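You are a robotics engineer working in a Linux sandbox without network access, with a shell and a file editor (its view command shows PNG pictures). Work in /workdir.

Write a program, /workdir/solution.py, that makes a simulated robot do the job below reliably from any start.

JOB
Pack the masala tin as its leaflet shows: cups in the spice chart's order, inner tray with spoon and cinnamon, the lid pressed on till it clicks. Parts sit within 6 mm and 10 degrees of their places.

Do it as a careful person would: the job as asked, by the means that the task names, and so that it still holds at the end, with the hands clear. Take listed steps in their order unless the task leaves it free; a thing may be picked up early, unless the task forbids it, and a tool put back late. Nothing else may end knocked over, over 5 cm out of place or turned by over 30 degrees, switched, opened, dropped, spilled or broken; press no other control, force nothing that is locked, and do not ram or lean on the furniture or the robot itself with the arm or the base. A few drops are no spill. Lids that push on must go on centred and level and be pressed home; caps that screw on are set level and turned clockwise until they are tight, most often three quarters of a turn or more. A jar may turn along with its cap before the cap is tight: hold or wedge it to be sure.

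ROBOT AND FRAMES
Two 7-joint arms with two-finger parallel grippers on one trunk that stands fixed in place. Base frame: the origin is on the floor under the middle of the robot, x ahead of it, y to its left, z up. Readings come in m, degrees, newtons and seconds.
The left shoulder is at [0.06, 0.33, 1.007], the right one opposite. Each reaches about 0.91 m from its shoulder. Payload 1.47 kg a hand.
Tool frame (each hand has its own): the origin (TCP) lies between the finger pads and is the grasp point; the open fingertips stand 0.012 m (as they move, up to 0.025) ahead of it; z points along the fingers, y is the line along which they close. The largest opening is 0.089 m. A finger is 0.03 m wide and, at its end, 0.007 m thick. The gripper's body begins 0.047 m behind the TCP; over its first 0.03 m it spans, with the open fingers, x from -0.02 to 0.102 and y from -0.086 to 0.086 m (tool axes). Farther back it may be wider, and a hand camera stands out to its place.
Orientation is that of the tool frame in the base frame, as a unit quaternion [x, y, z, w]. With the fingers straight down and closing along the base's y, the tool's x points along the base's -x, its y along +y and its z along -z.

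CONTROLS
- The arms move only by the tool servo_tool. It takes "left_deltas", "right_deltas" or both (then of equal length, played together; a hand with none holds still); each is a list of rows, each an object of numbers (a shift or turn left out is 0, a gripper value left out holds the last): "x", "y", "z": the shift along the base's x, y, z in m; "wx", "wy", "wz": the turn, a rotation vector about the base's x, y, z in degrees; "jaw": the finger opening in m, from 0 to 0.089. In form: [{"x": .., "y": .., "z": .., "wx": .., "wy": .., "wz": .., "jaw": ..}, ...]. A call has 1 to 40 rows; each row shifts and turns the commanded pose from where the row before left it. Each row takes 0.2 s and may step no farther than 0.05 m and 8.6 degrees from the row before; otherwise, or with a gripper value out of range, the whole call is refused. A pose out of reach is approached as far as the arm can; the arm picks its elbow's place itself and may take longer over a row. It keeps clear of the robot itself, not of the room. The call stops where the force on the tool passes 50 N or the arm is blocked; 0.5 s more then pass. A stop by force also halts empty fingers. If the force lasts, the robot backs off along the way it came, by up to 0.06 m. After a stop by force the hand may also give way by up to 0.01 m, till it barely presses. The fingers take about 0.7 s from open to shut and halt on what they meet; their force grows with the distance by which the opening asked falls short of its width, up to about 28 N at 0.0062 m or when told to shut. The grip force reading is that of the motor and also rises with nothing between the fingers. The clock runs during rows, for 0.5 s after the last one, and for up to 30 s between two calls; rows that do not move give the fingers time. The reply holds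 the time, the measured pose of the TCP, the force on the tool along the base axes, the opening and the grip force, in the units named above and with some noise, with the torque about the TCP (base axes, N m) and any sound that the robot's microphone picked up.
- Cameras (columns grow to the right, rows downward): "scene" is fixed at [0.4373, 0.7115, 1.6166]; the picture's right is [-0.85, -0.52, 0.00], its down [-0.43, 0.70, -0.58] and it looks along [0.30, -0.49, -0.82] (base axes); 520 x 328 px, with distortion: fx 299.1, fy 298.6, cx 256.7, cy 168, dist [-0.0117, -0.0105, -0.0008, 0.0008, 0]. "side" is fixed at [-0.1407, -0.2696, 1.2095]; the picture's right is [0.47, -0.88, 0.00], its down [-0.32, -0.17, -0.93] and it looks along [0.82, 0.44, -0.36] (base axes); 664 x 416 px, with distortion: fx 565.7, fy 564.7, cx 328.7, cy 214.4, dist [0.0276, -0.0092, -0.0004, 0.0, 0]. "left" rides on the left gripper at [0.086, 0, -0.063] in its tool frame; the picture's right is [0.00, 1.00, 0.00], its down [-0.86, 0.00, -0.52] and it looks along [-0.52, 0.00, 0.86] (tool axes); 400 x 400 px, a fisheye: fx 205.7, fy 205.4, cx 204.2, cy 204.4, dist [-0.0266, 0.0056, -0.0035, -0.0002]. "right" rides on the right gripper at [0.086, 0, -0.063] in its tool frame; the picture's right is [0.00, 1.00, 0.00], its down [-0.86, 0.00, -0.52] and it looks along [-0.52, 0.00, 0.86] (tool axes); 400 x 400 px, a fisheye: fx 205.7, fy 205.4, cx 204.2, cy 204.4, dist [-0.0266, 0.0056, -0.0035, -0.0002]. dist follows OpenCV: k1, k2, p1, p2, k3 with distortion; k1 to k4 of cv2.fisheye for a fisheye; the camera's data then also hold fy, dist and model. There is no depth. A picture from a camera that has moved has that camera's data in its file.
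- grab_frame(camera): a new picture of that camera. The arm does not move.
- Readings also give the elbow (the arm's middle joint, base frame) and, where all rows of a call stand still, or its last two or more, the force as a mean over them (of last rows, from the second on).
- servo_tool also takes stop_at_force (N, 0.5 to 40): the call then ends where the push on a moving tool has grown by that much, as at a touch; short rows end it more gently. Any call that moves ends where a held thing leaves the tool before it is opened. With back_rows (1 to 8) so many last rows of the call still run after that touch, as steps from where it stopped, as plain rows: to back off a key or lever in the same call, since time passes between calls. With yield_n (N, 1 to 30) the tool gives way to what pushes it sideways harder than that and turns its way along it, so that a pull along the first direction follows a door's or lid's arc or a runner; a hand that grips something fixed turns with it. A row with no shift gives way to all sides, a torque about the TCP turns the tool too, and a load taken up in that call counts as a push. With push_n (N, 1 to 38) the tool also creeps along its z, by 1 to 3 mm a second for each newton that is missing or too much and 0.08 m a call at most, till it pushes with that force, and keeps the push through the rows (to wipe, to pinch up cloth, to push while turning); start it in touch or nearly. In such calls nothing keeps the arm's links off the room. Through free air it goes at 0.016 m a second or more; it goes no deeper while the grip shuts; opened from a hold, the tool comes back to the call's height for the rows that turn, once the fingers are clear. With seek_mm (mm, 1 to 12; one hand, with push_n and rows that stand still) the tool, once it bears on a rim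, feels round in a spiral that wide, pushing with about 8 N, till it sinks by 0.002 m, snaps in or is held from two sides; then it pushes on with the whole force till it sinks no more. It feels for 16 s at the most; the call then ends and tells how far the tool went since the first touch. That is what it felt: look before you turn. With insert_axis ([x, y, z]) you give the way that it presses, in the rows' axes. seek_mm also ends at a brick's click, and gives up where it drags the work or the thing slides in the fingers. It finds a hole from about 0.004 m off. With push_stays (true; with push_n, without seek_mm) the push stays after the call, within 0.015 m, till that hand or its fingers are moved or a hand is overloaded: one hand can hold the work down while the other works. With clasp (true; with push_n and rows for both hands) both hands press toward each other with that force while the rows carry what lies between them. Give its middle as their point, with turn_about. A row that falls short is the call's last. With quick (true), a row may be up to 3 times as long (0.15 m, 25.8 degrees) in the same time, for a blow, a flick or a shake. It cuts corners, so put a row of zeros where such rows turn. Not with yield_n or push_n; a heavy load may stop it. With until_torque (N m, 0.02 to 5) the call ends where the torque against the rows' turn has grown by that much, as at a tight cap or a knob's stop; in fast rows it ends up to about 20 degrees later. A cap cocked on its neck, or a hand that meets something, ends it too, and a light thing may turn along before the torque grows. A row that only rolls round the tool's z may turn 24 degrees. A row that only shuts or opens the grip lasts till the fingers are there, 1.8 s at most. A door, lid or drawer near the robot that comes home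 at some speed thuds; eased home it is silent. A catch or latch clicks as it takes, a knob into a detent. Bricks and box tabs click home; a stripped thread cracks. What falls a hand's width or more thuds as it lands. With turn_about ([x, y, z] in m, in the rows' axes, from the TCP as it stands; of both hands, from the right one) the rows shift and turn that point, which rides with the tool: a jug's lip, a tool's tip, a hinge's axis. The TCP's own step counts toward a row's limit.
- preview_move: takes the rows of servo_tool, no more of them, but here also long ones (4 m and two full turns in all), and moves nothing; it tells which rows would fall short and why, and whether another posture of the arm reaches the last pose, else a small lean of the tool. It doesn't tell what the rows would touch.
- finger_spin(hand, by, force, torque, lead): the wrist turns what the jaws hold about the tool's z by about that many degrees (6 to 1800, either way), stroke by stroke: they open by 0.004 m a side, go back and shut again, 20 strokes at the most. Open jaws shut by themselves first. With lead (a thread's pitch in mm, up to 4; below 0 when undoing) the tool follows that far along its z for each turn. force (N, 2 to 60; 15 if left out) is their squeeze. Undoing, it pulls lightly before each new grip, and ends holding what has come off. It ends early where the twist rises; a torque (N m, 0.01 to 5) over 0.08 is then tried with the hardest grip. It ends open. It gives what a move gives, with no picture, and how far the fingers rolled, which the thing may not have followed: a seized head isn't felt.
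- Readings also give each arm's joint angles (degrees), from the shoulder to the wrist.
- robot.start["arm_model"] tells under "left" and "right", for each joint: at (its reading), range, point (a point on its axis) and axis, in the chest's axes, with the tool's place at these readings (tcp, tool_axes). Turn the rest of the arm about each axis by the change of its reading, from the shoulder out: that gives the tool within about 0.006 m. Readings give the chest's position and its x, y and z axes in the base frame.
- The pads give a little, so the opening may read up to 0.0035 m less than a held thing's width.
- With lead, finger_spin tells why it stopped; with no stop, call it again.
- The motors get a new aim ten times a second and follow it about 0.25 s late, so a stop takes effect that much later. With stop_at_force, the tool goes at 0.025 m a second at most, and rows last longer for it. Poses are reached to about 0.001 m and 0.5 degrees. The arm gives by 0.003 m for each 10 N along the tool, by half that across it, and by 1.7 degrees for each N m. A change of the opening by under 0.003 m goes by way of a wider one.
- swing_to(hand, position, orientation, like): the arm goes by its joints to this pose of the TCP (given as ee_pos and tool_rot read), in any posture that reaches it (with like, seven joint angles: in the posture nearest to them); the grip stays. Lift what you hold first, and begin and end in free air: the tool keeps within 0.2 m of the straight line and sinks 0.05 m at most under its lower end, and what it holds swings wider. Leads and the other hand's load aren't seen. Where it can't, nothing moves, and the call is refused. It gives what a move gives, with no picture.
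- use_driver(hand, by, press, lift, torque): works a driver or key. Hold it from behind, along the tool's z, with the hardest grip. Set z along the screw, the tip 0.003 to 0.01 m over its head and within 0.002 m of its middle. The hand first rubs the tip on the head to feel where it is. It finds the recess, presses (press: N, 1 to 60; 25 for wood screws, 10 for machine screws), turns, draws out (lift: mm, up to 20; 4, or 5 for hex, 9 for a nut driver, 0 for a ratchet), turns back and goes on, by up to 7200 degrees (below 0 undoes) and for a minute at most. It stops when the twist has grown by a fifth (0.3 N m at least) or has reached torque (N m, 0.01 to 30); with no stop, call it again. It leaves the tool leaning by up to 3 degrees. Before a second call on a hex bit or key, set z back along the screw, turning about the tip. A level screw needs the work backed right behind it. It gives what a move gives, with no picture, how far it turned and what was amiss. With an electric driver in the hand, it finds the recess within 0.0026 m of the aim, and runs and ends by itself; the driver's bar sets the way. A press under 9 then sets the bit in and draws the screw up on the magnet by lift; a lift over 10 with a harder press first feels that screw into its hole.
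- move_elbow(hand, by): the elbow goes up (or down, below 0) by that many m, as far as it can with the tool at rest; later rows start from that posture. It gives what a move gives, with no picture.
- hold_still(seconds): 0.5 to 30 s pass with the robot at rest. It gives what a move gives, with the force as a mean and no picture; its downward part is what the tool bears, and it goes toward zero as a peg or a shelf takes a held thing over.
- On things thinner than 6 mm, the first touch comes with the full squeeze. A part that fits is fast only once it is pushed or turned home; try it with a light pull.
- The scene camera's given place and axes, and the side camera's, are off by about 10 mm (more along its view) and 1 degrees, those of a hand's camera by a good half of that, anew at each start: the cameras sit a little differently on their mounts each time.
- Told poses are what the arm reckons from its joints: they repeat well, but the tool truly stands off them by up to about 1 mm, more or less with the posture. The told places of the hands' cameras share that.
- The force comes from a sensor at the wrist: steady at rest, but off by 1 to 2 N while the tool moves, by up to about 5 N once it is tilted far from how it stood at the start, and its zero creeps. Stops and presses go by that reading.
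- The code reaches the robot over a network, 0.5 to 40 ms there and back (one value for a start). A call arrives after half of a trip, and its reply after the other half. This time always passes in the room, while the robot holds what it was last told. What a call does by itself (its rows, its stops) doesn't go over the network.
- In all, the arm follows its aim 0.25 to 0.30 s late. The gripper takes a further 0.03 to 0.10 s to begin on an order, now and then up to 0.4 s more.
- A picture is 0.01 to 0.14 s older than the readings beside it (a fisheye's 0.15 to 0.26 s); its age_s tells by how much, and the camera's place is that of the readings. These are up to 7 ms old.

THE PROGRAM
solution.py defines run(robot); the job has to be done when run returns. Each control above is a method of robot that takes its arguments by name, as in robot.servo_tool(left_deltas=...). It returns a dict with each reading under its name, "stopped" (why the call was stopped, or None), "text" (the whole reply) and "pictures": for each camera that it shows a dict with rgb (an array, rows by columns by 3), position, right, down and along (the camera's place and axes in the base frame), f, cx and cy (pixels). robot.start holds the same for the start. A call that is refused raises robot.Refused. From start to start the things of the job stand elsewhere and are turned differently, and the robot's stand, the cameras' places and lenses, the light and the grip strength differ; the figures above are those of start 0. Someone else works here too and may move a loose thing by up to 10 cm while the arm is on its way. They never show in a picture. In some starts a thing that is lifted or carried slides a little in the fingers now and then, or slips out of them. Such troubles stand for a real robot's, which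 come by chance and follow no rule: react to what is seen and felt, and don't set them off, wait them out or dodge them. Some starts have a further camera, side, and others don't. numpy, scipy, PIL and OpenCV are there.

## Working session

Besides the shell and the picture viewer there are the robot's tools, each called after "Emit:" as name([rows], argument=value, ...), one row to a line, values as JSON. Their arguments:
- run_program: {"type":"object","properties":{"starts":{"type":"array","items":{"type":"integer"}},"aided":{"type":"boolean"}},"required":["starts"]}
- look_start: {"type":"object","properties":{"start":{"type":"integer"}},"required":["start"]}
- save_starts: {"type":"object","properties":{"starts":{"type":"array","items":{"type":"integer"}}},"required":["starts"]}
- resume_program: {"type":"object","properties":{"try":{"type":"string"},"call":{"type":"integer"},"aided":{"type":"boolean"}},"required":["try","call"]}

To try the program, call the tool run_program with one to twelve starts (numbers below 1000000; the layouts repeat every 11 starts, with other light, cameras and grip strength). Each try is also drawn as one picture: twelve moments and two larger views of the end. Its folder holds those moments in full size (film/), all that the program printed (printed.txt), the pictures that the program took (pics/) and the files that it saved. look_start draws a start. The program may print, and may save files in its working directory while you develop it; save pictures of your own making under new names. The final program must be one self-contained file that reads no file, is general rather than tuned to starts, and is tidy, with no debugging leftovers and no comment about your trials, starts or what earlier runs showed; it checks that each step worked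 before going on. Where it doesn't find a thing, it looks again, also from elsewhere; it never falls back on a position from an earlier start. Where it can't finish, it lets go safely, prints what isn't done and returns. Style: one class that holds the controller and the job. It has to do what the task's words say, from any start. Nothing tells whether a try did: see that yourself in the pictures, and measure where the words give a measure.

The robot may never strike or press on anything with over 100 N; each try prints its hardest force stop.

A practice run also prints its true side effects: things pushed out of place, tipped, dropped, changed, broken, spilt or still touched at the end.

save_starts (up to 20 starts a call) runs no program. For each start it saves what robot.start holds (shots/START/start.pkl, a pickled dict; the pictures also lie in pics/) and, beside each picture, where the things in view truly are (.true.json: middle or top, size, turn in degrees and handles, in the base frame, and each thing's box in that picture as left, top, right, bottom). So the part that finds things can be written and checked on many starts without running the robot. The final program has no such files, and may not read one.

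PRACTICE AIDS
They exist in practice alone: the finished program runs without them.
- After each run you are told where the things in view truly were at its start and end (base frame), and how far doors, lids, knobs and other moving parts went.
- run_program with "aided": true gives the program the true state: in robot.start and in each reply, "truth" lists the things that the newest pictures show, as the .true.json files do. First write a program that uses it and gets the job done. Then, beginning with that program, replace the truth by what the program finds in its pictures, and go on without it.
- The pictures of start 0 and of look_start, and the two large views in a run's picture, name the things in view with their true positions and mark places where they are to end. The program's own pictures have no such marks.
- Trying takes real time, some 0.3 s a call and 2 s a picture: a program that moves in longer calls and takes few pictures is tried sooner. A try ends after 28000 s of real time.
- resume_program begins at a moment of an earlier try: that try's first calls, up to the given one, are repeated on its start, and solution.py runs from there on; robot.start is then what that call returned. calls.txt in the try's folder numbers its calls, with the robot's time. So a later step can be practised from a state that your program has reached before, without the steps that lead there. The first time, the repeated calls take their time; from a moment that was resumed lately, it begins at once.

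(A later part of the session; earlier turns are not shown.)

```bash
cd /workdir && cat core.py
```

```text
"""Packs the masala tin as its leaflet shows, by sight of the two hand cameras and by touch.

The left hand puts every part in; the right hand brings it the parts that it cannot reach.
Lengths are in metres, angles in degrees, places in the base frame.
"""
import functools
import itertools
from types import SimpleNamespace

import cv2
import numpy as np
from scipy.ndimage import gaussian_filter1d
from scipy.optimize import least_squares, minimize
from scipy.spatial.transform import Rotation

# ---------------------------------------------------------------- the room and the robot

TABLE = 0.74
TABLE_X, TABLE_Y = (0.50, 0.88), (-0.48, 0.76)  # the table's top in front of the leaflet and the chart
WALLS_Y = (-0.50, 0.79)
LEAFLET_LEAN = 0.52
SHOULDERS = {'left': np.array([0.06, 0.33, 1.007]), 'right': np.array([0.06, -0.33, 1.007])}
PARKS = {'left': np.array([0.56, 0.40, 0.94]), 'right': np.array([0.55, -0.33, 0.95])}
ELBOW_UP = [0, -10, 0, 125, 0, 55, 0]
CAMERA = np.array([0.086, 0.0, -0.063])
WRIST_BEHIND, WRIST_BULK = 0.247, 0.085
LEVEL = np.eye(3)
OPEN = 0.089
HALF_PAD = 0.015
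PACKING_TILTS = range(0, 31, 2)
# Where the cameras look over the table from: hand, the camera's place, the tool's yaw.
STANDS = [('left', (0.67, 0.52, 1.03), 10), ('left', (0.64, 0.40, 0.98), 80), ('left', (0.67, 0.28, 1.03), 0),
          ('left', (0.67, 0.04, 1.03), -20), ('left', (0.65, 0.10, 0.98), -80),
          ('right', (0.65, -0.26, 0.98), -70), ('right', (0.68, -0.28, 1.03), 0),
          ('right', (0.68, -0.08, 1.03), 20), ('right', (0.64, -0.05, 0.98), 80)]

# ---------------------------------------------------------------- the tin and its parts

TIN_FLOOR, CUP_RIMS, TIN_RIM = TABLE + 0.004, TABLE + 0.040, TABLE + 0.062
TIN_INSIDE = 0.0876
CARRY, OVER_ALL = TIN_RIM + 0.014, TIN_RIM + 0.065
# The spice chart: each cup's bearing from the tin's middle, counted from straight ahead; the salt stands in the middle.
CHART = {'turmeric': 0, 'mustard': 60, 'chilli': 120, 'cardamom': 180, 'clove': -120, 'coriander': -60}
CHART_RADIUS = 0.0575
FRAMES = {'spoon': 0.042, 'cinnamon': -0.042}
CUPS = ('chilli', 'mustard', 'turmeric', 'salt', 'coriander', 'clove', 'cardamom')
STEPS = CUPS + ('tray', 'cinnamon', 'spoon', 'lid')
TOPPLED = 'toppled cup'
# radius, height: its bulk; seat: the level of its foot when packed; ring: height and radius of the edge it is seen by;
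# width, opening: the fingers' gap on it and on the way to it; hold: the height of their tips over its foot;
# repeat: the turn that leaves it alike.
PARTS = {name: SimpleNamespace(radius=0.0277, height=0.036, seat=TIN_FLOOR, ring=(0.0355, 0.0269),
                               width=0.0545, opening=0.075, hold=0.026, repeat=None) for name in CUPS}
PARTS.update(
    tin=SimpleNamespace(radius=0.091, height=0.062, seat=TABLE, ring=(0.0615, 0.0884)),
    tray=SimpleNamespace(radius=0.086, height=0.019, seat=CUP_RIMS, ring=(0.0115, 0.085),
                         width=0.017, opening=0.036, hold=0.006, repeat=180),
    cinnamon=SimpleNamespace(radius=0.039, height=0.012, seat=CUP_RIMS + 0.003, ring=None,
                             width=0.023, opening=0.045, hold=0.002, repeat=180),
    spoon=SimpleNamespace(radius=0.039, height=0.011, seat=CUP_RIMS + 0.003, ring=None,
                          width=0.012, opening=0.036, hold=0.002, repeat=360),
    lid=SimpleNamespace(radius=0.094, height=0.038, seat=TABLE + 0.052, ring=(0.013, 0.0941),
                        width=0.029, opening=0.05, hold=0.022, repeat=None))
PARTS[TOPPLED] = SimpleNamespace(radius=0.033, height=0.055, seat=TABLE, ring=None,
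                                 width=0.0545, opening=0.08, hold=0.013, repeat=180)
# Width, opening and hold for what may also be gripped by its ends.
BY_ENDS = {'spoon': (0.076, OPEN, 0.001), TOPPLED: (0.036, 0.062, 0.018)}
# Colours are logarithms relative to the table's wood: brightness, red - green, green - blue; for spices also grain.
SPICES = {'chilli': (-0.35, 0.56, -0.08, 0.05), 'mustard': (-0.65, -0.20, -0.19, 0.07),
          'turmeric': (0.40, 0.04, 0.68, 0.05), 'salt': (0.80, -0.24, -0.17, 0.05),
          'coriander': (0.0, -0.11, 0.13, 0.18), 'clove': (-0.35, 0.05, -0.05, 0.09),
          'cardamom': (0.0, -0.47, 0.34, 0.15)}
SPICE_SPREAD = (0.3, 0.07, 0.08, 0.08)
MIRRORED_WOOD = (-0.4, 0.1, 0.17)
# For the long parts: the mix of the channels in which each stands out, its own colour, and its outline's height.
STICKS = {'cinnamon': SimpleNamespace(mix=(-0.1, 2.0, -0.75), colour=(-0.13, 0.15, 0.08), level=0.005),
          'spoon': SimpleNamespace(mix=(0.03, -0.6, 1.0), colour=(0.38, -0.03, 0.17), level=0.008)}
STICK_SPREAD = (0.35, 0.07, 0.1)
# Kinds of round edges: the channel and the derivative that show it, their gain, and how far outside the ring it lies.
EDGES = {'rim': ('bright', 2, -180, 0.0), 'disc': ('bright', 1, -35, 0.0),
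         'salt': ('grey', 1, -35, 0.0012), 'spice': ('blue', 1, 20, -0.0011)}


# ---------------------------------------------------------------- geometry

def heading(degrees):
    angle = np.radians(degrees)
    return np.stack([np.cos(angle), np.sin(angle)], -1)


def bearing(vector):
    return float(np.degrees(np.arctan2(vector[1], vector[0])))


def wrapped(degrees, repeat=360):
    return (degrees + repeat / 2) % repeat - repeat / 2


def turned(points, degrees):
    cos, sin = heading(degrees)
    return np.asarray(points) @ np.array([[cos, sin], [-sin, cos]])


def length(vectors):
    return np.linalg.norm(vectors, axis=-1)


def at_height(xy, z):
    xy = np.asarray(xy, float)
    return np.concatenate([xy, np.broadcast_to(z, xy.shape[:-1])[..., None]], -1)


def square(half, step):
    side = np.arange(-np.ceil(half / step), np.ceil(half / step) + 1) * step
    return np.dstack(np.meshgrid(side, side, indexing='ij'))


def on_table(xy, margin=0.0):
    x, y = xy[..., 0], xy[..., 1]
    return (x > TABLE_X[0] + margin) & (x < TABLE_X[1] - margin) & (y > TABLE_Y[0] + margin) & (y < TABLE_Y[1] - margin)


def leaning(turns):
    """The axes of what is turned from level by so much about x and y."""
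    return Rotation.from_rotvec(at_height(turns, 0.0), degrees=True).as_matrix()


def tool_axes(yaw, tilt, roll=0):
    """Fingers down, the camera's side toward yaw, and the fingers leaning that way by tilt and to the right by roll."""
    return Rotation.from_euler('ZYX', [yaw, -tilt, 180 - roll], degrees=True).as_matrix()


def finger_length(gap):
    """How far the fingertips stand ahead of the TCP at this opening."""
    return np.sqrt(0.055 ** 2 - (gap / 2 - 0.009) ** 2) - 0.0304


def corner_drop(tilt):
    """How far the lower corner of a leaning fingertip lies under its middle."""
    return HALF_PAD * np.sin(np.radians(abs(tilt)))


def lower_corners(gap):
    """The point, in tool axes, between those corners of the fingertips that are lowest when the tool leans."""
    return [-HALF_PAD, 0, finger_length(gap)]


def gripper_boxes(gap):
    """The extents, in tool axes, of the gripper's body and of each finger's pad, rib and links."""
    tip, inner = finger_length(gap), gap / 2
    boxes = [((-0.021, 0.021), (-0.06, 0.06), (-0.077, -0.047))]
    for side in (1, -1):
        boxes += [((-HALF_PAD, HALF_PAD), (side * inner, side * (inner + 0.007)), (tip - 0.045, tip)),
                  ((-0.008, 0.008), (side * inner, side * (inner + 0.014)), (tip - 0.045, tip - 0.008)),
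                  ((-0.014, 0.014), (side * inner, side * (inner + 0.041)), (-0.06, tip - 0.045))]
    return boxes


@functools.lru_cache
def gripper_points(gap):
    """Points all over the gripper, its camera and the wrist, in tool axes."""
    boxes = gripper_boxes(gap) + [((0.02, 0.102), (-0.04, 0.04), (-0.077, -0.047)),
                                  ((-0.04, 0.04), (-0.04, 0.04), (-0.16, -0.09))]
    return np.array([point for box in boxes for point in itertools.product(*(np.linspace(*span, 5) for span in box))])


def ahead(hand, point):
    """The yaw at which a hand points from its shoulder to this place."""
    return bearing(point[:2] - SHOULDERS[hand][:2])


def in_reach(hand, tcp, tool, spare=0.0):
    """Whether the arm gets its wrist to where this pose needs it, with so much to spare."""
    wrist = tcp - WRIST_BEHIND * tool[:, 2] - SHOULDERS[hand]
    along = wrist @ tool[:, 2]
    return np.hypot(along, np.sqrt(wrist @ wrist - along ** 2) - 0.076) < 0.634 - spare


def make_hold(name, twist, tilt, roll=0):
    """A way to hold a part: the tool's yaw against the part's, its tilt and roll, and the part's foot in tool axes."""
    part, by_ends = PARTS[name], name in BY_ENDS and 45 < abs(twist) < 135
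    width, opening, height = BY_ENDS[name] if by_ends else (part.width, part.opening, part.hold)
    drop = 0.0 if name in CUPS else corner_drop(tilt) + opening / 2 * np.sin(np.radians(roll))
    tip = [-0.005 * (name == 'spoon') * np.cos(np.radians(twist)), 0, height + drop]
    return SimpleNamespace(name=name, twist=twist, tilt=tilt, roll=roll, by_ends=by_ends, width=width, opening=opening,
                           offset=[0, 0, finger_length(width)] - tip @ tool_axes(0, tilt, roll))


def pose_for(hold, xy, base, yaw, lean=LEVEL):
    """The tool's pose, at this yaw, that has the held part's foot at this place."""
    tool = lean @ tool_axes(yaw, hold.tilt, hold.roll)
    return at_height(xy, base) - tool @ hold.offset, tool


def can_work(hand, hold, xy, base, yaw, lean=LEVEL, spare=0.0):
    """Whether a hand can lift a part from this place, clear of the walls, the leaflet and the parked hand."""
    tcp, tool = pose_for(hold, xy, base, yaw, lean)
    lifts = [0.0, LEVEL[2] * (CARRY - base)] + ([] if lean is LEVEL else [lean[:, 2] * (OVER_ALL - base)])
    if abs(yaw) > 110 or not all(in_reach(hand, tcp + lift, tool, spare) for lift in lifts):
        return False
    x, y, z = (tcp + gripper_points(hold.opening) @ tool.T).T
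    y = np.r_[y, tcp[1] - WRIST_BEHIND * tool[1, 2] + np.array([-WRIST_BULK, WRIST_BULK])]
    own_side = tcp[1] > -0.17 if hand == 'left' else tcp[1] < 0.17
    return (own_side and y.min() > WALLS_Y[0] + 0.005 and y.max() < WALLS_Y[1] - 0.005
            and np.all(x < TABLE_X[1] + LEAFLET_LEAN * (z - TABLE)))


# ---------------------------------------------------------------- pictures

def camera_pose(view, mount):
    """The camera's true place and axes, given the error of its mount (shift and turn in its own axes)."""
    return view.told_place + view.told_axes @ mount[:3], view.told_axes @ Rotation.from_rotvec(mount[3:]).as_matrix()


def project(view, points):
    seen = (points - view.place) @ view.axes
    radius = np.hypot(seen[..., 0], seen[..., 1]) + 1e-12
    angle = np.arctan2(radius, seen[..., 2])
    bent = angle * np.polyval(view.lens, angle ** 2)
    return (seen[..., :2] * (bent / radius)[..., None] * view.focal + view.centre).astype(np.float32)


def rays(view, pixels):
    """The directions of pixels in the camera's axes."""
    flat = (pixels - view.centre) / view.focal
    angle = bent = length(flat) + 1e-12
    for _ in range(6):
        angle = bent / np.polyval(view.lens, angle ** 2)
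    return np.concatenate([flat * (np.sin(angle) / bent)[..., None], np.cos(angle)[..., None]], -1)


def read(image, pixels):
    return cv2.remap(image, pixels[..., 0], pixels[..., 1], cv2.INTER_LINEAR)


def is_free(view, pixels):
    return read(view.free, pixels) > 0.99


def hide(view, points):
    """Marks the part of the picture that a body with these corners covers."""
    hull = cv2.convexHull(project(view, points.reshape(-1, 3)).round().astype(np.int32))
    cv2.fillConvexPoly(view.free, hull, 0.0)
    cv2.polylines(view.free, [hull], True, 0.0, 6)


def make_view(picture, hand, tcp, tool, gap, mount):
    """A hand camera's picture with its geometry, the pixels free of the gripper, and colours relative to the wood."""
    left, _, right = np.linalg.svd(np.column_stack([picture['right'], picture['down'], picture['along']]))
    view = SimpleNamespace(hand=hand, told_place=np.array(picture['position']), told_axes=left @ right,
                           focal=np.array([picture['f'], picture['fy']]), lens=np.r_[picture['dist'][::-1], 1.0],
                           centre=np.array([picture['cx'], picture['cy']]))
    view.place, view.axes = camera_pose(view, mount)
    rgb = np.asarray(picture['rgb'], np.float32)
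    pixels = np.dstack(np.meshgrid(np.arange(rgb.shape[1]), np.arange(rgb.shape[0]))).astype(np.float32)
    view.free = (length(pixels - view.centre) < 1.02 * view.focal[0]).astype(np.float32)
    for box in gripper_boxes(gap):
        hide(view, tcp + np.array(list(itertools.product(*box))) @ tool.T)
    view.bright = np.log(rgb @ np.float32([0.2, 0.4, 0.4]) + 12)
    red, green, blue = np.moveaxis(np.log(cv2.GaussianBlur(rgb, (0, 0), 0.7) + 8), -1, 0)
    view.blue = np.sqrt(rgb[..., 2] / 16)
    view.colour = np.dstack([green, red - green, green - blue])
    way, colour = rays(view, pixels[::4, ::4]) @ view.axes.T, view.colour[::4, ::4]
    ground = view.place + way * (TABLE - view.place[2]) / np.minimum(way[..., 2:], -1e-3)
    table = (view.free[::4, ::4] > 0) & on_table(ground)
    wood = table & (colour[..., 1] > 0.12) & (colour[..., 2] > 0.08)
    view.colour -= np.median(colour[wood if wood.sum() > 50 else view.free[::4, ::4] > 0], axis=0)
    view.grey = view.colour @ np.float32([0.2, -2.3, -1.3])
    return view


def pixel_size(view, point):
    return length(point - view.place) / view.focal[0]


def slant(view, xy, z):
    """The tangent of the angle between the line of sight to a point and the vertical."""
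    return length(xy - view.place[:2]) / (view.place[2] - z)


def top_view(view, z, coarseness):
    """A grid on the level z over the part of the table that the camera sees steeply, its step and its pixels."""
    height = view.place[2] - z
    step = coarseness * height / view.focal[0]
    x, y = (np.arange(max(low - 0.05, middle - 1.5 * height), min(high + 0.08, middle + 1.5 * height), step)
            for (low, high), middle in zip((TABLE_X, TABLE_Y), view.place))
    grid = np.dstack(np.meshgrid(x, y, indexing='ij'))
    return grid, step, project(view, at_height(grid, z))


def correlate(image, kernel):
    return cv2.filter2D(image.astype(np.float32), -1, kernel.astype(np.float32), borderType=cv2.BORDER_CONSTANT)


def peaks(score, least, apart, most):
    """Indices of the highest local maxima."""
    score, size = score.astype(np.float32), 2 * int(apart) + 1
    found = np.argwhere((score >= cv2.dilate(score, np.ones((size, size), np.uint8))) & (score > least))
    return sorted(map(tuple, found), key=lambda index: -score[index])[:most]


def patch(view, xy, z, inner, outer):
    """The colours of the visible part of an annulus."""
    offsets = square(outer, outer / 10)
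    pixels = project(view, at_height(xy + offsets, z))
    return read(view.colour, pixels)[(length(offsets) >= inner) & (length(offsets) <= outer) & is_free(view, pixels)]
< truncated lines 308-397 >
...)
            if fit.score > least and fit.seen > 0.55 and abs(fit.radius - radius) < slack:
                found.append(sighting(view, name, base, fit))
    return found


def see_toppled(view):
    """Cups that lie on their side on the table: grey patches, streaked along their axis and cut off at both ends."""
    z, found = TABLE + 0.048, []
    grid, step, pixels = top_view(view, z, 1.0)
    apart = length(square(0.034, step))
    core, inner, around = (mask / mask.sum() for mask in (apart < 0.014, apart < 0.021, np.abs(apart - 0.031) < 0.003))
    contrast = correlate(read(view.grey, pixels), inner - around) * (correlate(is_free(view, pixels), inner) > 0.99)
    by_x, by_y = np.gradient(cv2.GaussianBlur(read(view.bright, pixels), (0, 0), 0.001 / step))
    streaks = np.dstack([correlate(by_y ** 2 - by_x ** 2, core), correlate(-2 * by_x * by_y, core)])
    lines = np.dstack(np.meshgrid([-0.011, 0.011, -0.025, 0.025], np.linspace(-0.012, 0.012, 9)))
    for index in peaks(contrast * on_table(grid), 0.33, 0.03 / step, 6):
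        xy, yaw = grid[index], bearing(streaks[index]) / 2
        grey = np.median(read(view.grey, project(view, at_height(xy + turned(lines, yaw), z))), axis=0)
        fit = SimpleNamespace(xy=xy, score=np.min(grey[:2] - grey[2:]), seen=1.0)
        if fit.score > 0.28 and slant(view, xy, z) < 0.9:
            found.append(sighting(view, TOPPLED, TABLE, fit, yaw))
    return found


def shows_base(view, middle, yaw):
    """Whether the end of a toppled cup that faces this way is its base, which mirrors the wood, and not its mouth."""
    along, across = np.meshgrid(np.arange(0.013, 0.028, 0.0005), np.linspace(-0.012, 0.012, 13))
    lines = at_height(middle[:2] + turned(np.dstack([along, across]), yaw), middle[2])
    misfit = length((np.median(read(view.colour, project(view, lines)), axis=0) - MIRRORED_WOOD) / (0.4, 0.06, 0.08))
    return np.sum(misfit < 1.4) > 4


def see_discs(view, name, base, doubt=0.0, share=0.55):
    """The tin, the tray or the lid on this level, if at least this share of its edge is in sight."""
    height, radius = PARTS[name].ring
    slack, found = 0.0015 + doubt * radius, []
    for xy in ring_candidates(view, base + height, radius, 0.002, 3):
        fit = fit_ring(view, xy, base + height, radius, 0.006, slack, kind='rim' if name == 'tin' else 'disc')
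        if (fit.score > 0.68 and fit.seen > share and slant(view, fit.xy, base + height) < 1.1
                and abs(fit.radius - radius) < slack + 0.0005):
            found.append(sighting(view, name, base, fit))
    return found


def frames_yaw(view, xy, base, lean=LEVEL):
    """The direction of the tray's two frames, or None if they do not stand out."""
    along, across = np.linspace(-0.038, 0.038, 20), np.arange(-20, 21) * 0.0004
    lines = np.concatenate([np.dstack(np.meshgrid(along, offset + across, indexing='ij'))
                            for offset in (-0.0595, -0.025, 0.025, 0.0595)])
    blur = pixel_size(view, at_height(xy, base)) / 0.0004
    yaws, scores = np.arange(-90, 90, 0.5), []
    for yaw in yaws:
        pixels = project(view, at_height(xy, base) + at_height(turned(lines, yaw), 0.005) @ lean.T)
        bend = gaussian_filter1d(read(view.bright, pixels), blur, axis=1, order=2) * blur ** 2 * is_free(view, pixels)
        scores.append(np.mean(np.tanh(bend / 0.02).reshape(4, len(along), -1).mean(1)[:, 10:-10] ** 2))
    scores = gaussian_filter1d(scores, 2.0, mode='wrap')
    return yaws[scores.argmax()] if scores.max() > 3 * np.median(scores) else None


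def see_packed_tray(view, middle):
    """The tray lying level in the tin with this middle, known by its edge, dark knob and frames; or None."""
    height, radius = PARTS['tray'].ring
    fit = fit_ring(view, middle, CUP_RIMS + height, radius - 0.001, 0.003, 0.001, kind='disc')
    knob, around = (patch(view, fit.xy, CUP_RIMS + 0.017, *span)[:, 0] for span in ((0.0, 0.004), (0.016, 0.022)))
    if fit.score < 0.7 or len(knob) == 0 or len(around) == 0 or np.median(around) - np.median(knob) < 0.3:
        return None
    yaw = frames_yaw(view, fit.xy, CUP_RIMS)
    return None if yaw is None else sighting(view, 'tray', CUP_RIMS, fit, yaw)


def knob_sights(view, name):
    """The lines of sight to dark spots of the size of a disc's knob, scaled to a fall of one metre."""
    grid, step, pixels = top_view(view, TIN_RIM, 1.0)
    width = PARTS[name].width
    apart = length(square(1.2 * width, step)) / width
    knob, around = (mask / mask.sum() for mask in (apart < 0.4, np.abs(apart - 1.0) < 0.2))
    contrast = correlate(read(view.bright, pixels), around - knob) * (correlate(is_free(view, pixels), knob) > 0.99)
    return [(at_height(grid[index], TIN_RIM) - view.place) / (view.place[2] - TIN_RIM)
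            for index in peaks(contrast * on_table(grid), 0.4, width / step, 5)]


def edge_steps(view, name, poses, width):
    """The contrast across a disc's edge and across its knob's, point by point, for poses of foot (mm) and lean.

    The tray is paler than what is round it; the lid mirrors the room, so on it any change of colour counts.
    """
    part, normals = PARTS[name], at_height(heading(np.arange(0, 360, 6)), 0.0)
    outward = np.r_[normals, -normals[::4]]
    edges = np.r_[normals * part.ring[1] + [0, 0, part.ring[0]], normals[::4] * part.width / 2 + [0, 0, part.height]]
    points = np.r_[edges - width * outward, edges + width * outward] @ leaning(poses[:, 3:]).transpose(0, 2, 1)
    pixels = project(view, poses[:, None, :3] / 1000 + points)
    steel, other = np.split(np.where(is_free(view, pixels)[..., None], read(view.colour, pixels), np.nan), 2, axis=1)
    edge, knob = np.split((steel - other) / 0.3, [len(normals)], axis=1)
    return np.tanh(length(edge * (1, 3, 3)) if name == 'lid' else edge @ (1.2, -2.3, -1.3)), np.tanh(knob[..., 0])


def leaning_poses(view, name, sight, level):
    """Poses that a disc can have with its knob on this line of sight and near this level."""
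    leans = square(44, 4).reshape(-1, 2)
    leans = leans[length(leans) < 46]
    knobs = view.place + np.outer(view.place[2] - level - np.arange(-0.015, 0.015, 0.003), sight)
    feet = knobs[:, None] - 0.7 * PARTS[name].height * leaning(leans)[:, :, 2]
    return np.c_[1000 * feet.reshape(-1, 3), np.tile(leans, (len(knobs), 1))]


def fit_leaning(view, name, guesses):
    """The pose of a disc, near one of those guessed, at which its edges show best."""
    def unlikeness(poses, width):
        return -np.nan_to_num(np.hstack(edge_steps(view, name, np.atleast_2d(poses), width))).mean(1).squeeze()

    pose = guesses[unlikeness(guesses, 0.005).argmin()]
    for width in (0.004, 0.0015) if len(guesses) > 1 else (0.0015,):
        pose = minimize(unlikeness, pose, args=width, method='Nelder-Mead',
                        options={'initial_simplex': pose + 3 * np.eye(6, 5, -1), 'xatol': 0.1, 'fatol': 1e-3}).x
    edge, knob = edge_steps(view, name, pose[None], 0.0015)
    steps = np.c_[edge, knob]
    seen = np.isfinite(steps).mean()
    return SimpleNamespace(pose=pose, xy=pose[:2] / 1000, base=pose[2] / 1000, lean=leaning(pose[3:]), seen=seen,
                           score=np.nansum(steps) / steps.size / max(seen, 0.2), knob=np.nan_to_num(knob).mean())


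def see_leaning(view, name, known):
    """Sightings of the tray or the lid lying askew, as it does on the tin's rim: a dark knob with an edge round it."""
    found, guesses = [], [known.fit.pose[None]] if known and known.lean is not LEVEL else []
    for sight, level in itertools.product(knob_sights(view, name), TABLE + np.array([0.03, 0.06, 0.09])):
        guesses.append(leaning_poses(view, name, sight, level))
    for fit in (fit_leaning(view, name, poses) for poses in guesses):
        if fit.score > 0.63 and fit.seen > 0.7 and fit.knob > 0.3 and slant(view, fit.xy, fit.base) < 0.8:
            yaw = frames_yaw(view, fit.xy, fit.base, fit.lean) if name == 'tray' else 0.0
            if yaw is not None:
                found.append(sighting(view, name, fit.base, fit, yaw, fit.lean))
    return found


def stick_shape(name, local):
    """How far points lie inside the outline of the cinnamon or the spoon (bowl toward +x), and how they stand out."""
    along, across = local[..., 0], np.abs(local[..., 1])
    if name == 'cinnamon':
        depth = np.minimum(0.037 - np.abs(along), 0.0115 - across)
        return depth, np.clip(depth / 0.002 + 0.5, 0, 1) * (1 + 0.5 * np.exp(-(across / 0.002) ** 2))
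    handle = np.minimum(0.0055 - across, 0.026 - np.abs(along + 0.012))
    depth = np.maximum(0.013 - np.hypot(along - 0.025, across), handle)
    return depth, np.clip(depth / 0.002 + 0.5, 0, 1)


def stick_candidates(view, name, z):
    """Places and turns at which the top view is most like the part's outline."""
    grid, step, pixels = top_view(view, z, 2.0)
    mixed = cv2.GaussianBlur(view.colour @ np.float32(STICKS[name].mix), (0, 0), 0.8)
    image = read(mixed, pixels) * is_free(view, pixels)
    offsets = square(0.047, step)
    best, turn = np.zeros(image.shape), np.zeros(image.shape)
    for yaw in range(0, PARTS[name].repeat, 12):
        depth, shape = stick_shape(name, turned(offsets, -yaw))
        window = (depth > -0.008) / np.sum(depth > -0.008)
        shape = shape - np.sum(window * shape)
        spread = correlate(image ** 2, window) - correlate(image, window) ** 2
        score = correlate(image, window * shape) / np.sqrt((spread + 0.03 ** 2) * np.sum(window * shape ** 2))
        turn[score > best] = yaw
        best = np.maximum(best, score)
    return [(grid[index], turn[index]) for index in peaks(best * on_table(grid), 0.4, 0.02 / step, 3)]


def fit_stick(view, name, xy, yaw, z):
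    """The place and turn near these at which the picture is most like the part's outline."""
    image = view.colour @ np.float32(STICKS[name].mix)
    local = square(0.046, 0.0013)
    depth, shape = stick_shape(name, local)
    local, shape, depth = local[depth > -0.007][None], shape[depth > -0.007], depth[depth > -0.007]

    def pixels(pose):
        return project(view, at_height(pose[:2] / 1000 + turned(local, pose[2]), z))

    def unlikeness(pose):
        where = pixels(pose)
        (own, shared), (_, spread) = np.cov(shape, read(image, where)[0], aweights=read(view.free, where)[0] + 1e-6)
        return -shared / np.sqrt(own * (spread + 0.02 ** 2) + 1e-12)

    start = np.r_[1000 * xy, yaw]
    best = minimize(unlikeness, start, method='Nelder-Mead',
                    options={'initial_simplex': start + 3 * np.eye(4, 3, -1), 'xatol': 0.1, 'fatol': 1e-3})
    free = is_free(view, pixels(best.x))[0]
    inside = read(view.colour, pixels(best.x))[0][free & (depth > 0.002)]
    misfit = length((np.median(inside, axis=0) - STICKS[name].colour) / STICK_SPREAD) if len(inside) else np.inf
    return SimpleNamespace(xy=best.x[:2] / 1000, yaw=wrapped(best.x[2], PARTS[name].repeat), score=-best.fun,
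                           seen=free.mean(), misfit=misfit)


def shows_hollow(view, spoon):
    """Whether the spoon's bowl shows the bright rim that it has only when it lies the right way up."""
    bowl = spoon.xy + 0.025 * heading(spoon.yaw)
    return fit_ring(view, bowl, spoon.base + 0.0105, 0.012, 0.002, 0.0003).score > 0.56


def see_sticks(view, name, base, expected=()):
    """The cinnamon or the spoon on this level. Where it is expected, a fainter likeness will do."""
    z, found = base + STICKS[name].level, []
    places = [(xy, yaw, 0.74) for xy, yaw in stick_candidates(view, name, z)]
    for xy, yaw, least in places + [(thing.xy, thing.yaw, 0.58) for thing in expected]:
        fits = [fit_stick(view, name, xy, yaw + flip, z) for flip in range(0, PARTS[name].repeat, 180)]
        fit = max(fits, key=lambda fit: fit.score)
        if fit.score > least and fit.misfit < 3.5 and fit.seen > 0.75 and slant(view, fit.xy, z) < 1.15:
            found.append(sighting(view, name, base, fit, fit.yaw))
            found[-1].upright = name != 'spoon' or shows_hollow(view, found[-1])
    return found


def see(view, name, base, expected=()):
    """The best sighting of a thing on this level, or None."""
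    if name in CUPS:
        found = [cup for cup in see_cups(view, base, expected=expected) if cup.name == name]
    elif name in STICKS:
        found = see_sticks(view, name, base, expected)
    else:
        found = see_discs(view, name, base)
    best = max(found, key=lambda thing: thing.rank, default=None)
    if best and name == 'tray':
        best.yaw = frames_yaw(view, best.xy, base)
    return best if best and best.yaw is not None else None


def see_tin(view, expected):
    """The middle of the tin, or None. Where it is expected, a short stretch of its rim will do."""
    height, radius = PARTS['tin'].ring
    fit = fit_ring(view, expected, TABLE + height, radius, 0.006, 0.0)
    found = [tin.xy for tin in see_discs(view, 'tin', TABLE, share=0.3)] + [fit.xy] * int(fit.score > 0.6)
    return min(found, key=lambda xy: length(xy - expected) // 0.01, default=None)


def see_round_things(view, doubt=0.0):
    """The cups, tin, tray and lid on the table. Of two discs in one place the clearer one counts."""
    discs = []
    for disc in sorted((disc for name in ('tin', 'tray', 'lid') for disc in see_discs(view, name, TABLE, doubt)),
                       key=lambda disc: -disc.fit.score):
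        if all(length(disc.xy - other.xy) > 0.12 for other in discs):
            discs.append(disc)
    return discs + see_cups(view, TABLE, doubt)


def fit_mounts(sightings):
    """The errors of the two cameras' mounts with which all views agree best on the edges of the round things."""
    sightings = [seen for seen in sightings if seen.name != 'salt']
    places = {name: np.median([seen.xy for seen in sightings if seen.name == name], axis=0)
              for name in sorted({seen.name for seen in sightings})}
    edges = [(seen, list(places).index(seen.name), rays(seen.view, seen.fit.edge))
             for seen in sightings if length(seen.xy - places[seen.name]) < 0.025]

    def misses(unknowns):
        mounts, middles = dict(zip(SHOULDERS, unknowns[:12].reshape(2, 6))), unknowns[12:].reshape(-1, 2)
        errors = [unknowns[:12] / np.tile([0.003] * 3 + [0.005] * 3, 2)]
        for seen, index, directions in edges:
            height, radius = PARTS[seen.name].ring
            place, axes = camera_pose(seen.view, mounts[seen.view.hand])
            way = directions @ axes.T
            distance = (TABLE + height - place[2]) / way[:, 2]
            miss = length(place[:2] + way[:, :2] * distance[:, None] - middles[index]) - radius
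            errors.append(miss / distance * seen.view.focal[0])
        return np.concatenate(errors)

    start = np.r_[np.zeros(12), np.ravel(list(places.values()))]
    for loss in ('soft_l1', 'cauchy'):
        start = least_squares(misses, start, loss=loss, f_scale=0.5, x_scale=0.001, max_nfev=40).x
    return dict(zip(SHOULDERS, start[:12].reshape(2, 6)))
```

```bash
cd /workdir && cat job.py | head -420
```

```text
# ---------------------------------------------------------------- the controller and the job

class TinPacker:
    """A step that goes wrong raises InterruptedError and is taken up anew; RuntimeError ends the job."""

    def __init__(self, robot):
        self.robot = robot
        self.reply = robot.start
        self.hand = 'left'
        self.held = None
        self.mounts = {hand: np.zeros(6) for hand in SHOULDERS}
        self.things = {}
        self.pattern_turn = 0.0
        self.tries = dict.fromkeys(STEPS, 0)
        self.clicked = False

    # ------------------------------------------------------------ moving the working hand

    def pose(self):
        tool = Rotation.from_quat(self.reply[self.hand + '_tool_rot']).as_matrix()
        return np.array(self.reply[self.hand + '_ee_pos']), tool

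    def gap(self):
        return self.reply[self.hand + '_finger_gap']

    def foot(self):
        """Where the middle of the held part's underside is."""
        tcp, tool = self.pose()
        return tcp + tool @ self.held.offset

    def play(self, rows, **options):
        """Runs rows, listens for the lid's click and notices when what the hand holds is gone."""
        self.reply = self.robot.servo_tool(**{self.hand + '_deltas': rows}, **options)
        hold = self.held
        if not hold:
            return
        heard = ' '.join(line for line in self.reply['text'].splitlines() if 'heard' in line)
        self.clicked |= hold.name == 'lid' and ('snap' in heard or 'click' in heard)
        if self.gap() < hold.width - 0.005 or 'left the tool' in (self.reply['stopped'] or ''):
            self.things[hold.name].xy, self.things[hold.name].lost = self.foot()[:2], True
            self.held = None
            self.set_jaw(hold.width + 0.007)
            raise InterruptedError(f'the {hold.name} slipped out of the fingers')

    def set_jaw(self, *openings):
        self.play([row for opening in openings for row in ({'jaw': float(opening)}, {}, {})])

    def move(self, tcp, tool, step=0.03, jaw=None, touch=None):
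        """Goes straight to a pose, or with touch until it meets that force. Tells how far it is from there."""
        options = {'stop_at_force': touch} if touch else {}
        for _ in range(3):
            place, axes = self.pose()
            turn = Rotation.from_matrix(tool @ axes.T).as_rotvec(degrees=True)
            count = int(np.ceil(max(length(tcp - place) / step, length(turn) / 7, 1)))
            row = dict(zip(('x', 'y', 'z', 'wx', 'wy', 'wz'), (np.r_[tcp - place, turn] / count).tolist()))
            rows = [row] * min(count, 38) + [{}, {}]
            if jaw is not None:  # The fingers narrow at once, but open only half way there.
                rows[0 if jaw < self.gap() else len(rows) // 2 - 1] = dict(row, jaw=jaw)
            self.play(rows, **options)
            short = length(tcp - self.pose()[0])
            if short < 0.0012 or self.reply['stopped']:
                break
        return short

    def go(self, tcp, tool, jaw=None):
        """A move through free air."""
        if self.move(tcp, tool, 0.02 if self.held else 0.035, jaw) > 0.006:
            raise InterruptedError(f'the {self.hand} arm fell short ({self.reply["stopped"]})')

    def overhead(self):
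        """The level at which empty fingers pass over everything, also over a lid on the tin or a leaning disc."""
        high = any(thing.lean is not LEVEL or (name == 'lid' and self.in_tin(thing.xy))
                   for name, thing in self.things.items())
        return OVER_ALL if high else CARRY

    def rise(self):
        """Straight up until the fingers and what they hold are above everything on the table."""
        tcp, tool = self.pose()
        if self.held:
            axis = tool @ tool_axes(0, self.held.tilt, self.held.roll)[2]
            lift = CARRY - self.foot()[2] + PARTS[self.held.name].radius * length(axis[:2])
        else:
            lift = self.overhead() - tcp[2] - finger_length(self.gap()) * tool[2, 2] + HALF_PAD * abs(tool[2, 0])
        if lift > 0.003:
            self.move(tcp + [0, 0, lift], tool, 0.012 if self.held else 0.02)

    def park(self):
        """Takes the hand aside. An arm whose posture has drifted is straightened, or its elbow would swing wide."""
        self.rise()
        self.go(PARKS[self.hand], tool_axes(0, 10), OPEN)
        if np.abs(np.subtract(self.reply[self.hand + '_joint angles'], ELBOW_UP)).max() > 15:
            self.straighten(self.hand)

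    def straighten(self, hand):
        """Swings an arm that is in free air to its usual posture, elbow up."""
        self.reply = self.robot.swing_to(hand=hand, position=(PARKS[hand] + [-0.03, 0, 0.05]).tolist(), like=ELBOW_UP,
                                         orientation=Rotation.from_matrix(tool_axes(0, 10)).as_quat().tolist())

    def use(self, hand):
        """Makes this the working hand, with the other one out of its way."""
        if hand != self.hand:
            self.park()
            self.hand = hand
        self.rise()

    # ------------------------------------------------------------ looking

    def shoot(self):
        return (self.robot.grab_frame(camera=self.hand)['pictures'][self.hand], self.hand, *self.pose(), self.gap())

    def view_of(self, shot):
        return make_view(*shot, self.mounts[shot[1]])

    def look(self):
        """A view from where the hand is. What the hand holds is measured and then masked."""
        view = self.view_of(self.shoot())
        if self.held:
            part = PARTS[self.held.name]
            if part.ring:
                self.measure_hold(view)
            outline = self.foot()[:2] + (part.radius + 0.002) * heading(np.arange(0, 360, 15))
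            top = part.ring[0] if part.ring else part.height
            hide(view, np.array([at_height(outline, self.foot()[2] + z) for z in (0.0, top)]))
        return view

    def measure_hold(self, view):
        """Finds from the place and size of a held round part's edge whether it has slid along the finger pads."""
        name, foot, (height, radius) = self.held.name, self.foot(), PARTS[self.held.name].ring
        kind = 'rim' if name == 'salt' else 'spice' if name in CUPS else 'disc'
        fit = fit_ring(view, foot[:2], foot[2] + height, radius, 0.008, 0.08 * radius, kind)
        if fit.score > 0.8:
            middle = view.place + radius / fit.radius * (at_height(fit.xy, foot[2] + height) - view.place)
            slide = (middle - [0, 0, height] - foot) @ self.pose()[1] * [1, 0, 1]
            self.held.offset = self.held.offset + slide * min(1, length(slide) / 0.003)

    def aim(self, hand, camera, yaw):
        """Brings a hand's camera to this place, or as near as the arm reaches."""
        self.use(hand)
        for back, tilt in itertools.product(np.arange(0, 0.3, 0.01), range(12, 32, 2)):
            tool = tool_axes(yaw, tilt)
            tcp = camera - tool @ CAMERA - at_height(back * heading(ahead(hand, camera)), 0.0)
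            if in_reach(hand, tcp, tool):
                return self.go(tcp, tool, OPEN)
        raise InterruptedError('no place to look from is in reach')

    def survey(self):
        """Looks over the table with both hands, finds how their cameras truly sit, and notes where things are."""
        for hand in SHOULDERS:
            self.straighten(hand)
        shots = []
        for hand, camera, yaw in STANDS:
            self.aim(hand, np.array(camera), yaw)
            shots.append(self.shoot())
        for doubt in (0.05, 0.01):
            sightings = [seen for shot in shots for seen in see_round_things(self.view_of(shot), doubt)]
            if len(sightings) < 8:
                raise RuntimeError('too little is seen on the table')
            self.mounts = fit_mounts(sightings)
        views = [self.view_of(shot) for shot in shots]
        sightings = [seen for view in views for seen in see_round_things(view)]
        sightings += [seen for view in views for name in STICKS for seen in see_sticks(view, name, TABLE)]
        self.things = {seen.name: seen for seen in sorted(sightings, key=lambda seen: seen.rank)}
        if 'tray' in self.things:
            self.spot(self.things['tray'].view, 'tray')

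    def in_tin(self, xy):
        return 'tin' in self.things and length(xy - self.things['tin'].xy) < TIN_INSIDE

    def see_on(self, view, name, base):
        """A part on this level: on the table and outside the tin, or on a higher one and inside it. Or None."""
        known = self.things.get(name)
        if name == TOPPLED:
            return next((cup for cup in see_toppled(view) if self.room_at(cup.xy[None], name)[0] > 0.01), None)
        if name == 'tray' and base != TABLE:
            return see_packed_tray(view, self.things['tin'].xy) if 'tin' in self.things else None
        seen = see(view, name, base, [known] if known and known.base == base else [])
        return seen if seen and (name == 'tin' or self.in_tin(seen.xy) == (base != TABLE)) else None

    def spot(self, view, name):
        """Looks for a thing on each level that it can lie on, and notes its place. Tells whether it is there."""
        levels = {TABLE, PARTS[name].seat} | ({CUP_RIMS} if name in CUPS else set())
        found = [seen for seen in (self.see_on(view, name, base) for base in levels) if seen]
        if not found and name in ('tray', 'lid'):
            found = see_leaning(view, name, self.things.get(name))
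        if found:
            seen = max(found, key=lambda seen: seen.rank)
            if name == 'tin' and name in self.things:
                self.follow_tin(view, seen.xy)
            self.things[name] = seen
        return bool(found)

    def note_others(self, view):
        """Keeps up with round things that have been moved about on the table."""
        for seen in see_round_things(view):
            known = self.things.get(seen.name)
            if seen.rank > 0.7 and seen.name != 'tin' and not self.in_tin(seen.xy):
                if not known or (known.base == TABLE and length(seen.xy - known.xy) > 0.01):
                    self.things[seen.name] = seen

    def search(self, name):
        """Looks for a thing from above where it last was, then from all over the table. Tells whether it is found."""
        stands = [(hand, np.array(camera) - [0, 0, lower], yaw) for lower in (0, 0.05) for hand, camera, yaw in STANDS]
        if name in self.things:
            last = self.things[name].xy
            hand = 'left' if last[1] > -0.05 else 'right'
            stands.sort(key=lambda stand: length(stand[1][:2] - last))
            stands.insert(0, (hand, at_height(np.clip(last, (0.62, -0.3), (0.88, 0.6)), 0.98), ahead(hand, last)))
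        for stand in stands:
            self.aim(*stand)
            view = self.look()
            self.note_others(view)
            if self.spot(view, name):
                return True
        self.things.pop(name, None)
        return False

    def find(self, name):
        """Searches for a thing. A cup that stands nowhere may lie on its side."""
        if not self.search(name) and not (name in CUPS and self.search(TOPPLED)):
            raise RuntimeError(f'the {name} is nowhere to be seen')

    def inside(self):
        """The parts in the tin, the held one apart."""
        return {name: thing for name, thing in self.things.items()
                if thing.base != TABLE and not (self.held and self.held.name == name)}

    def follow_tin(self, view, middle):
        """Notes the tin's new place and that of all in it. If it has been moved far, it may also have been turned."""
        before, inside, turns = self.things['tin'].xy, self.inside(), []
        if length(middle - before) > 0.01 and 'tray' in inside:
            tray = see_packed_tray(view, middle)
            turns = [wrapped(tray.yaw - inside['tray'].yaw, 180)] if tray else []
        elif length(middle - before) > 0.01:
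            turns = [wrapped(bearing(cup.xy - middle) - bearing(inside[cup.name].xy - before))
                     for cup in see_cups(view, TIN_FLOOR) if cup.name in CHART and cup.name in inside]
        turn = float(np.median(turns)) if turns else 0.0
        for thing in inside.values():
            thing.xy, thing.yaw = middle + turned(thing.xy - before, turn), thing.yaw + turn
        self.things['tin'].xy, self.pattern_turn = middle, self.pattern_turn + turn

    def inspect(self):
        """Looks into the tin from above, and notes where it stands and how its top layer lies."""
        tin = self.things['tin']
        for _ in range(3):
            before = tin.xy
            self.aim('left', at_height(before, 0.97), ahead('left', before))
            view = self.look()
            middle = see_tin(view, before)
            if middle is not None:
                self.follow_tin(view, middle)
                if length(middle - before) < 0.02:
                    break
        else:
            tin.lost = True
            raise InterruptedError('the tin is not where it was')
        inside = self.inside()
        for name, thing in inside.items():
            if not (name in CUPS and 'tray' in inside):
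                self.things[name] = self.see_on(view, name, thing.base) or thing

    # ------------------------------------------------------------ where the parts belong

    def goal(self, name):
        """The place and turn that a part is to have."""
        middle, turn, tray = self.things['tin'].xy, self.pattern_turn, self.inside().get('tray')
        if name in CHART:
            return middle + CHART_RADIUS * heading(CHART[name] + turn), turn
        if name in FRAMES and tray:
            turn += wrapped(tray.yaw - turn, 180)
            return tray.xy + turned([0.0, FRAMES[name]], turn), turn
        return middle, turn

    def is_packed(self, name):
        thing, part = self.things.get(name), PARTS[name]
        if name == 'lid':
            return self.clicked
        if name not in self.inside() or thing.lost or thing.base != part.seat or not thing.upright:
            return False
        xy, yaw = self.goal(name)
        near, square_on = (0.004, 3 if name == 'tray' else 6) if self.tries[name] < 4 else (0.006, 10)
        askew = abs(wrapped(thing.yaw - yaw, part.repeat)) if part.repeat else 0.0
        return length(thing.xy - xy) < near and askew < square_on

    def other_cups(self, name):
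        return [thing.xy for other, thing in self.inside().items() if other != name and thing.base == TIN_FLOOR]

    def roomiest(self, name):
        """The point near a cup's place that leaves it most room from the wall and from the cups already in."""
        offsets = square(0.003, 0.00025).reshape(-1, 2)
        places, radius = self.goal(name)[0] + offsets, PARTS[name].radius
        room = np.min([TIN_INSIDE - radius - length(places - self.things['tin'].xy)]
                      + [length(places - other) - 2 * radius for other in self.other_cups(name)], axis=0)
        return places[np.argmax(np.minimum(room, 0.001) - 0.3 * length(offsets))]

    # ------------------------------------------------------------ planning grips

    def clearance(self, name, base, tcp, tool, gap):
        """The least distance between the gripper, come down to this pose, and the things round a part on this level."""
        points, room = tcp + gripper_points(gap) @ tool.T, 1.0
        for other, thing in self.things.items():
            top = thing.base + PARTS[other].height
            if other == name or top <= base or (other == 'tray' and base > CUP_RIMS):
                continue
            offsets = points[:, :2] - thing.xy
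            if other in STICKS:
                beside = -stick_shape(other, turned(offsets, -thing.yaw))[0]
            elif other == 'tin' and self.in_tin(tcp[:2]) and base != TABLE:
                beside = TIN_INSIDE - length(offsets)
            else:
                beside = length(offsets) - PARTS[other].radius
            room = min(room, np.maximum(beside, points[:, 2] - top).min())
        return room

    def packing_yaw(self, hold, spare=0.0, shift=0.0):
        """The tool's yaw with which a part held this way can go to its place, were the tin shifted so; or None."""
        part, (xy, turn) = PARTS[hold.name], self.goal(hold.name)
        straight = ahead('left', xy)
        if hold.name in CHART:
            radials = sorted(wrapped(CHART[hold.name] + turn + np.array([0, 180])), key=lambda yaw: abs(yaw - straight))
            yaws = [yaw + np.clip(straight - yaw, -lean, lean) for yaw in radials for lean in (0, 3, 6)]
        elif part.repeat:
            yaws = [wrapped(turn + hold.twist - straight, part.repeat) + straight]
        else:
            yaws = [straight]
        return next((yaw for yaw in yaws if can_work('left', hold, xy + shift, part.seat, yaw, spare=spare)), None)

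    def can_pack(self, names, spare, shift=0.0):
        """Whether the left hand reaches the places of all these parts, were the tin shifted so."""
        return all(any(self.packing_yaw(make_hold(name, 0, tilt), spare, shift) is not None for tilt in PACKING_TILTS)
                   for name in names)

    def room_at(self, spots, *but):
        """How far these spots lie from the nearest thing on the table, the named ones apart."""
        return np.min([length(spots - thing.xy) - PARTS[name].radius for name, thing in self.things.items()
                       if name not in but and thing.base == TABLE] + [np.ones(len(spots))], axis=0)

    def plan_grip(self, hand, name, packing):
        """The most upright and roomy grip on a part, or None; if packing, one with which it can be put in."""
        thing = self.things[name]
        straight, overturned, plans = ahead(hand, thing.xy), not thing.upright and thing.base == TABLE, []
        if name in ('tray', TOPPLED):
            yaws = thing.yaw + np.arange(0, 360, 90)
        elif name in STICKS:
            yaws = thing.yaw + np.array([0, 180]) + 90 * overturned
        else:
            yaws = straight + np.arange(-90, 91, 15)
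        rolls = (0, 3, 6) if name in STICKS and not (packing or overturned) else (0,)
        for yaw, roll in itertools.product(wrapped(yaws), rolls):
            for tilt in PACKING_TILTS if packing else range(22 if name == TOPPLED else -14 * overturned, 47, 2):
                hold = make_hold(name, wrapped(yaw - thing.yaw), tilt, roll)
                grip = hold, thing.xy, thing.base, yaw, thing.lean
                if can_work(hand, *grip) and not (packing and self.packing_yaw(hold, 0.005) is None):
                    room = self.clearance(name, thing.base, *pose_for(*grip), hold.opening)
                    cost = tilt + 10 * (roll + hold.by_ends) + 0.05 * abs(yaw - straight) + 3000 * max(0.006 - room, 0)
                    plans.append(SimpleNamespace(hand=hand, yaw=yaw, hold=hold, room=room, cost=cost))
                    if room > 0.006 or tilt >= 0:
                        break
        return min(plans, key=lambda plan: plan.cost, default=None)

    # ------------------------------------------------------------ handling

    def reach_down(self, tcp, tool, lean):
        """Lowers the open fingers to a grip; tells if they get there. A leaning disc's height is found by touch."""
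        if lean is LEVEL:
            return self.move(tcp, tool, 0.005, touch=5) < 0.004
        short = self.move(tcp - 0.015 * lean[:, 2], tool, 0.003, touch=4)
        self.move(self.pose()[0] + 0.003 * lean[:, 2], tool)
        return short < 0.024

    def pick(self, plan):
        """Looks at a part once more from just above it, grips it and lifts it."""
        name, hold = plan.hold.name, plan.hold
        part, before = PARTS[name], self.things[name]
        self.use(plan.hand)
        tcp, tool = pose_for(hold, before.xy, before.base, plan.yaw, before.lean)
        hover = self.overhead() - before.base - part.hold
        self.go(tcp + (hover + 0.004) * before.lean[:, 2], tool, hold.opening)
        view = self.look()
        self.note_others(view)
        found = self.spot(view, name)
        thing = self.things[name]
        thing.lost = True
        if not found:
            raise InterruptedError(f'the {name} is not where it was')
        turn = wrapped(thing.yaw - before.yaw, part.repeat) if part.repeat else 0.0
        shift = at_height(thing.xy - before.xy, thing.base - before.base)
        if length(shift) > 0.008 or abs(turn) > 5 or thing.upright != before.upright:
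            thing.lost = False
            raise InterruptedError(f'the {name} lies otherwise than planned for')
        tcp, tool = pose_for(hold, thing.xy, thing.base, plan.yaw + turn, thing.lean)
        self.go(tcp + hover * thing.lean[:, 2], tool)
        if not self.reach_down(tcp, tool, thing.lean):
            raise InterruptedError(f'the fingers met something on the way to the {name}')
        self.set_jaw(0.0)
        if abs(self.gap() - hold.width) > 0.004:
            self.set_jaw(hold.opening)
            raise InterruptedError(f'the fingers missed the {name}')
        self.held, thing.lost = hold, False
        self.rise()

    def release(self, base, yaw):
        """Opens the fingers, at first so little that they guide a part that drops, and draws them up."""
        hold, thing = self.held, self.things[self.held.name]
        thing.xy, thing.base, thing.yaw, thing.lean = self.foot()[:2], base, yaw - hold.twist, LEVEL
        self.held = None
        self.set_jaw(self.gap() + 0.003, self.gap() + 0.007)
        self.rise()

    def put_down(self):
        """Sets the held part on a free spot that suits the left hand, turned as nearly as may be as it is to end."""
        hold, part = self.held, PARTS[self.held.name]
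        self.rise()
        spots = (square(0.4, 0.02) + (0.6, 0.3)).reshape(-1, 2)
        spots = spots[on_table(spots, part.radius + 0.015) & (spots[:, 1] > -0.11)]
        room = self.room_at(spots, hold.name)
        cost = (10 * np.maximum(max(part.radius, 0.05) + 0.02 - room, 0) + 0.3 * length(spots - self.foot()[:2])
                + 2 * np.maximum(length(spots - SHOULDERS['left'][:2]) - 0.65, 0) + np.maximum(0.61 - spots[:, 0], 0))
        for index in np.argsort(cost):
```

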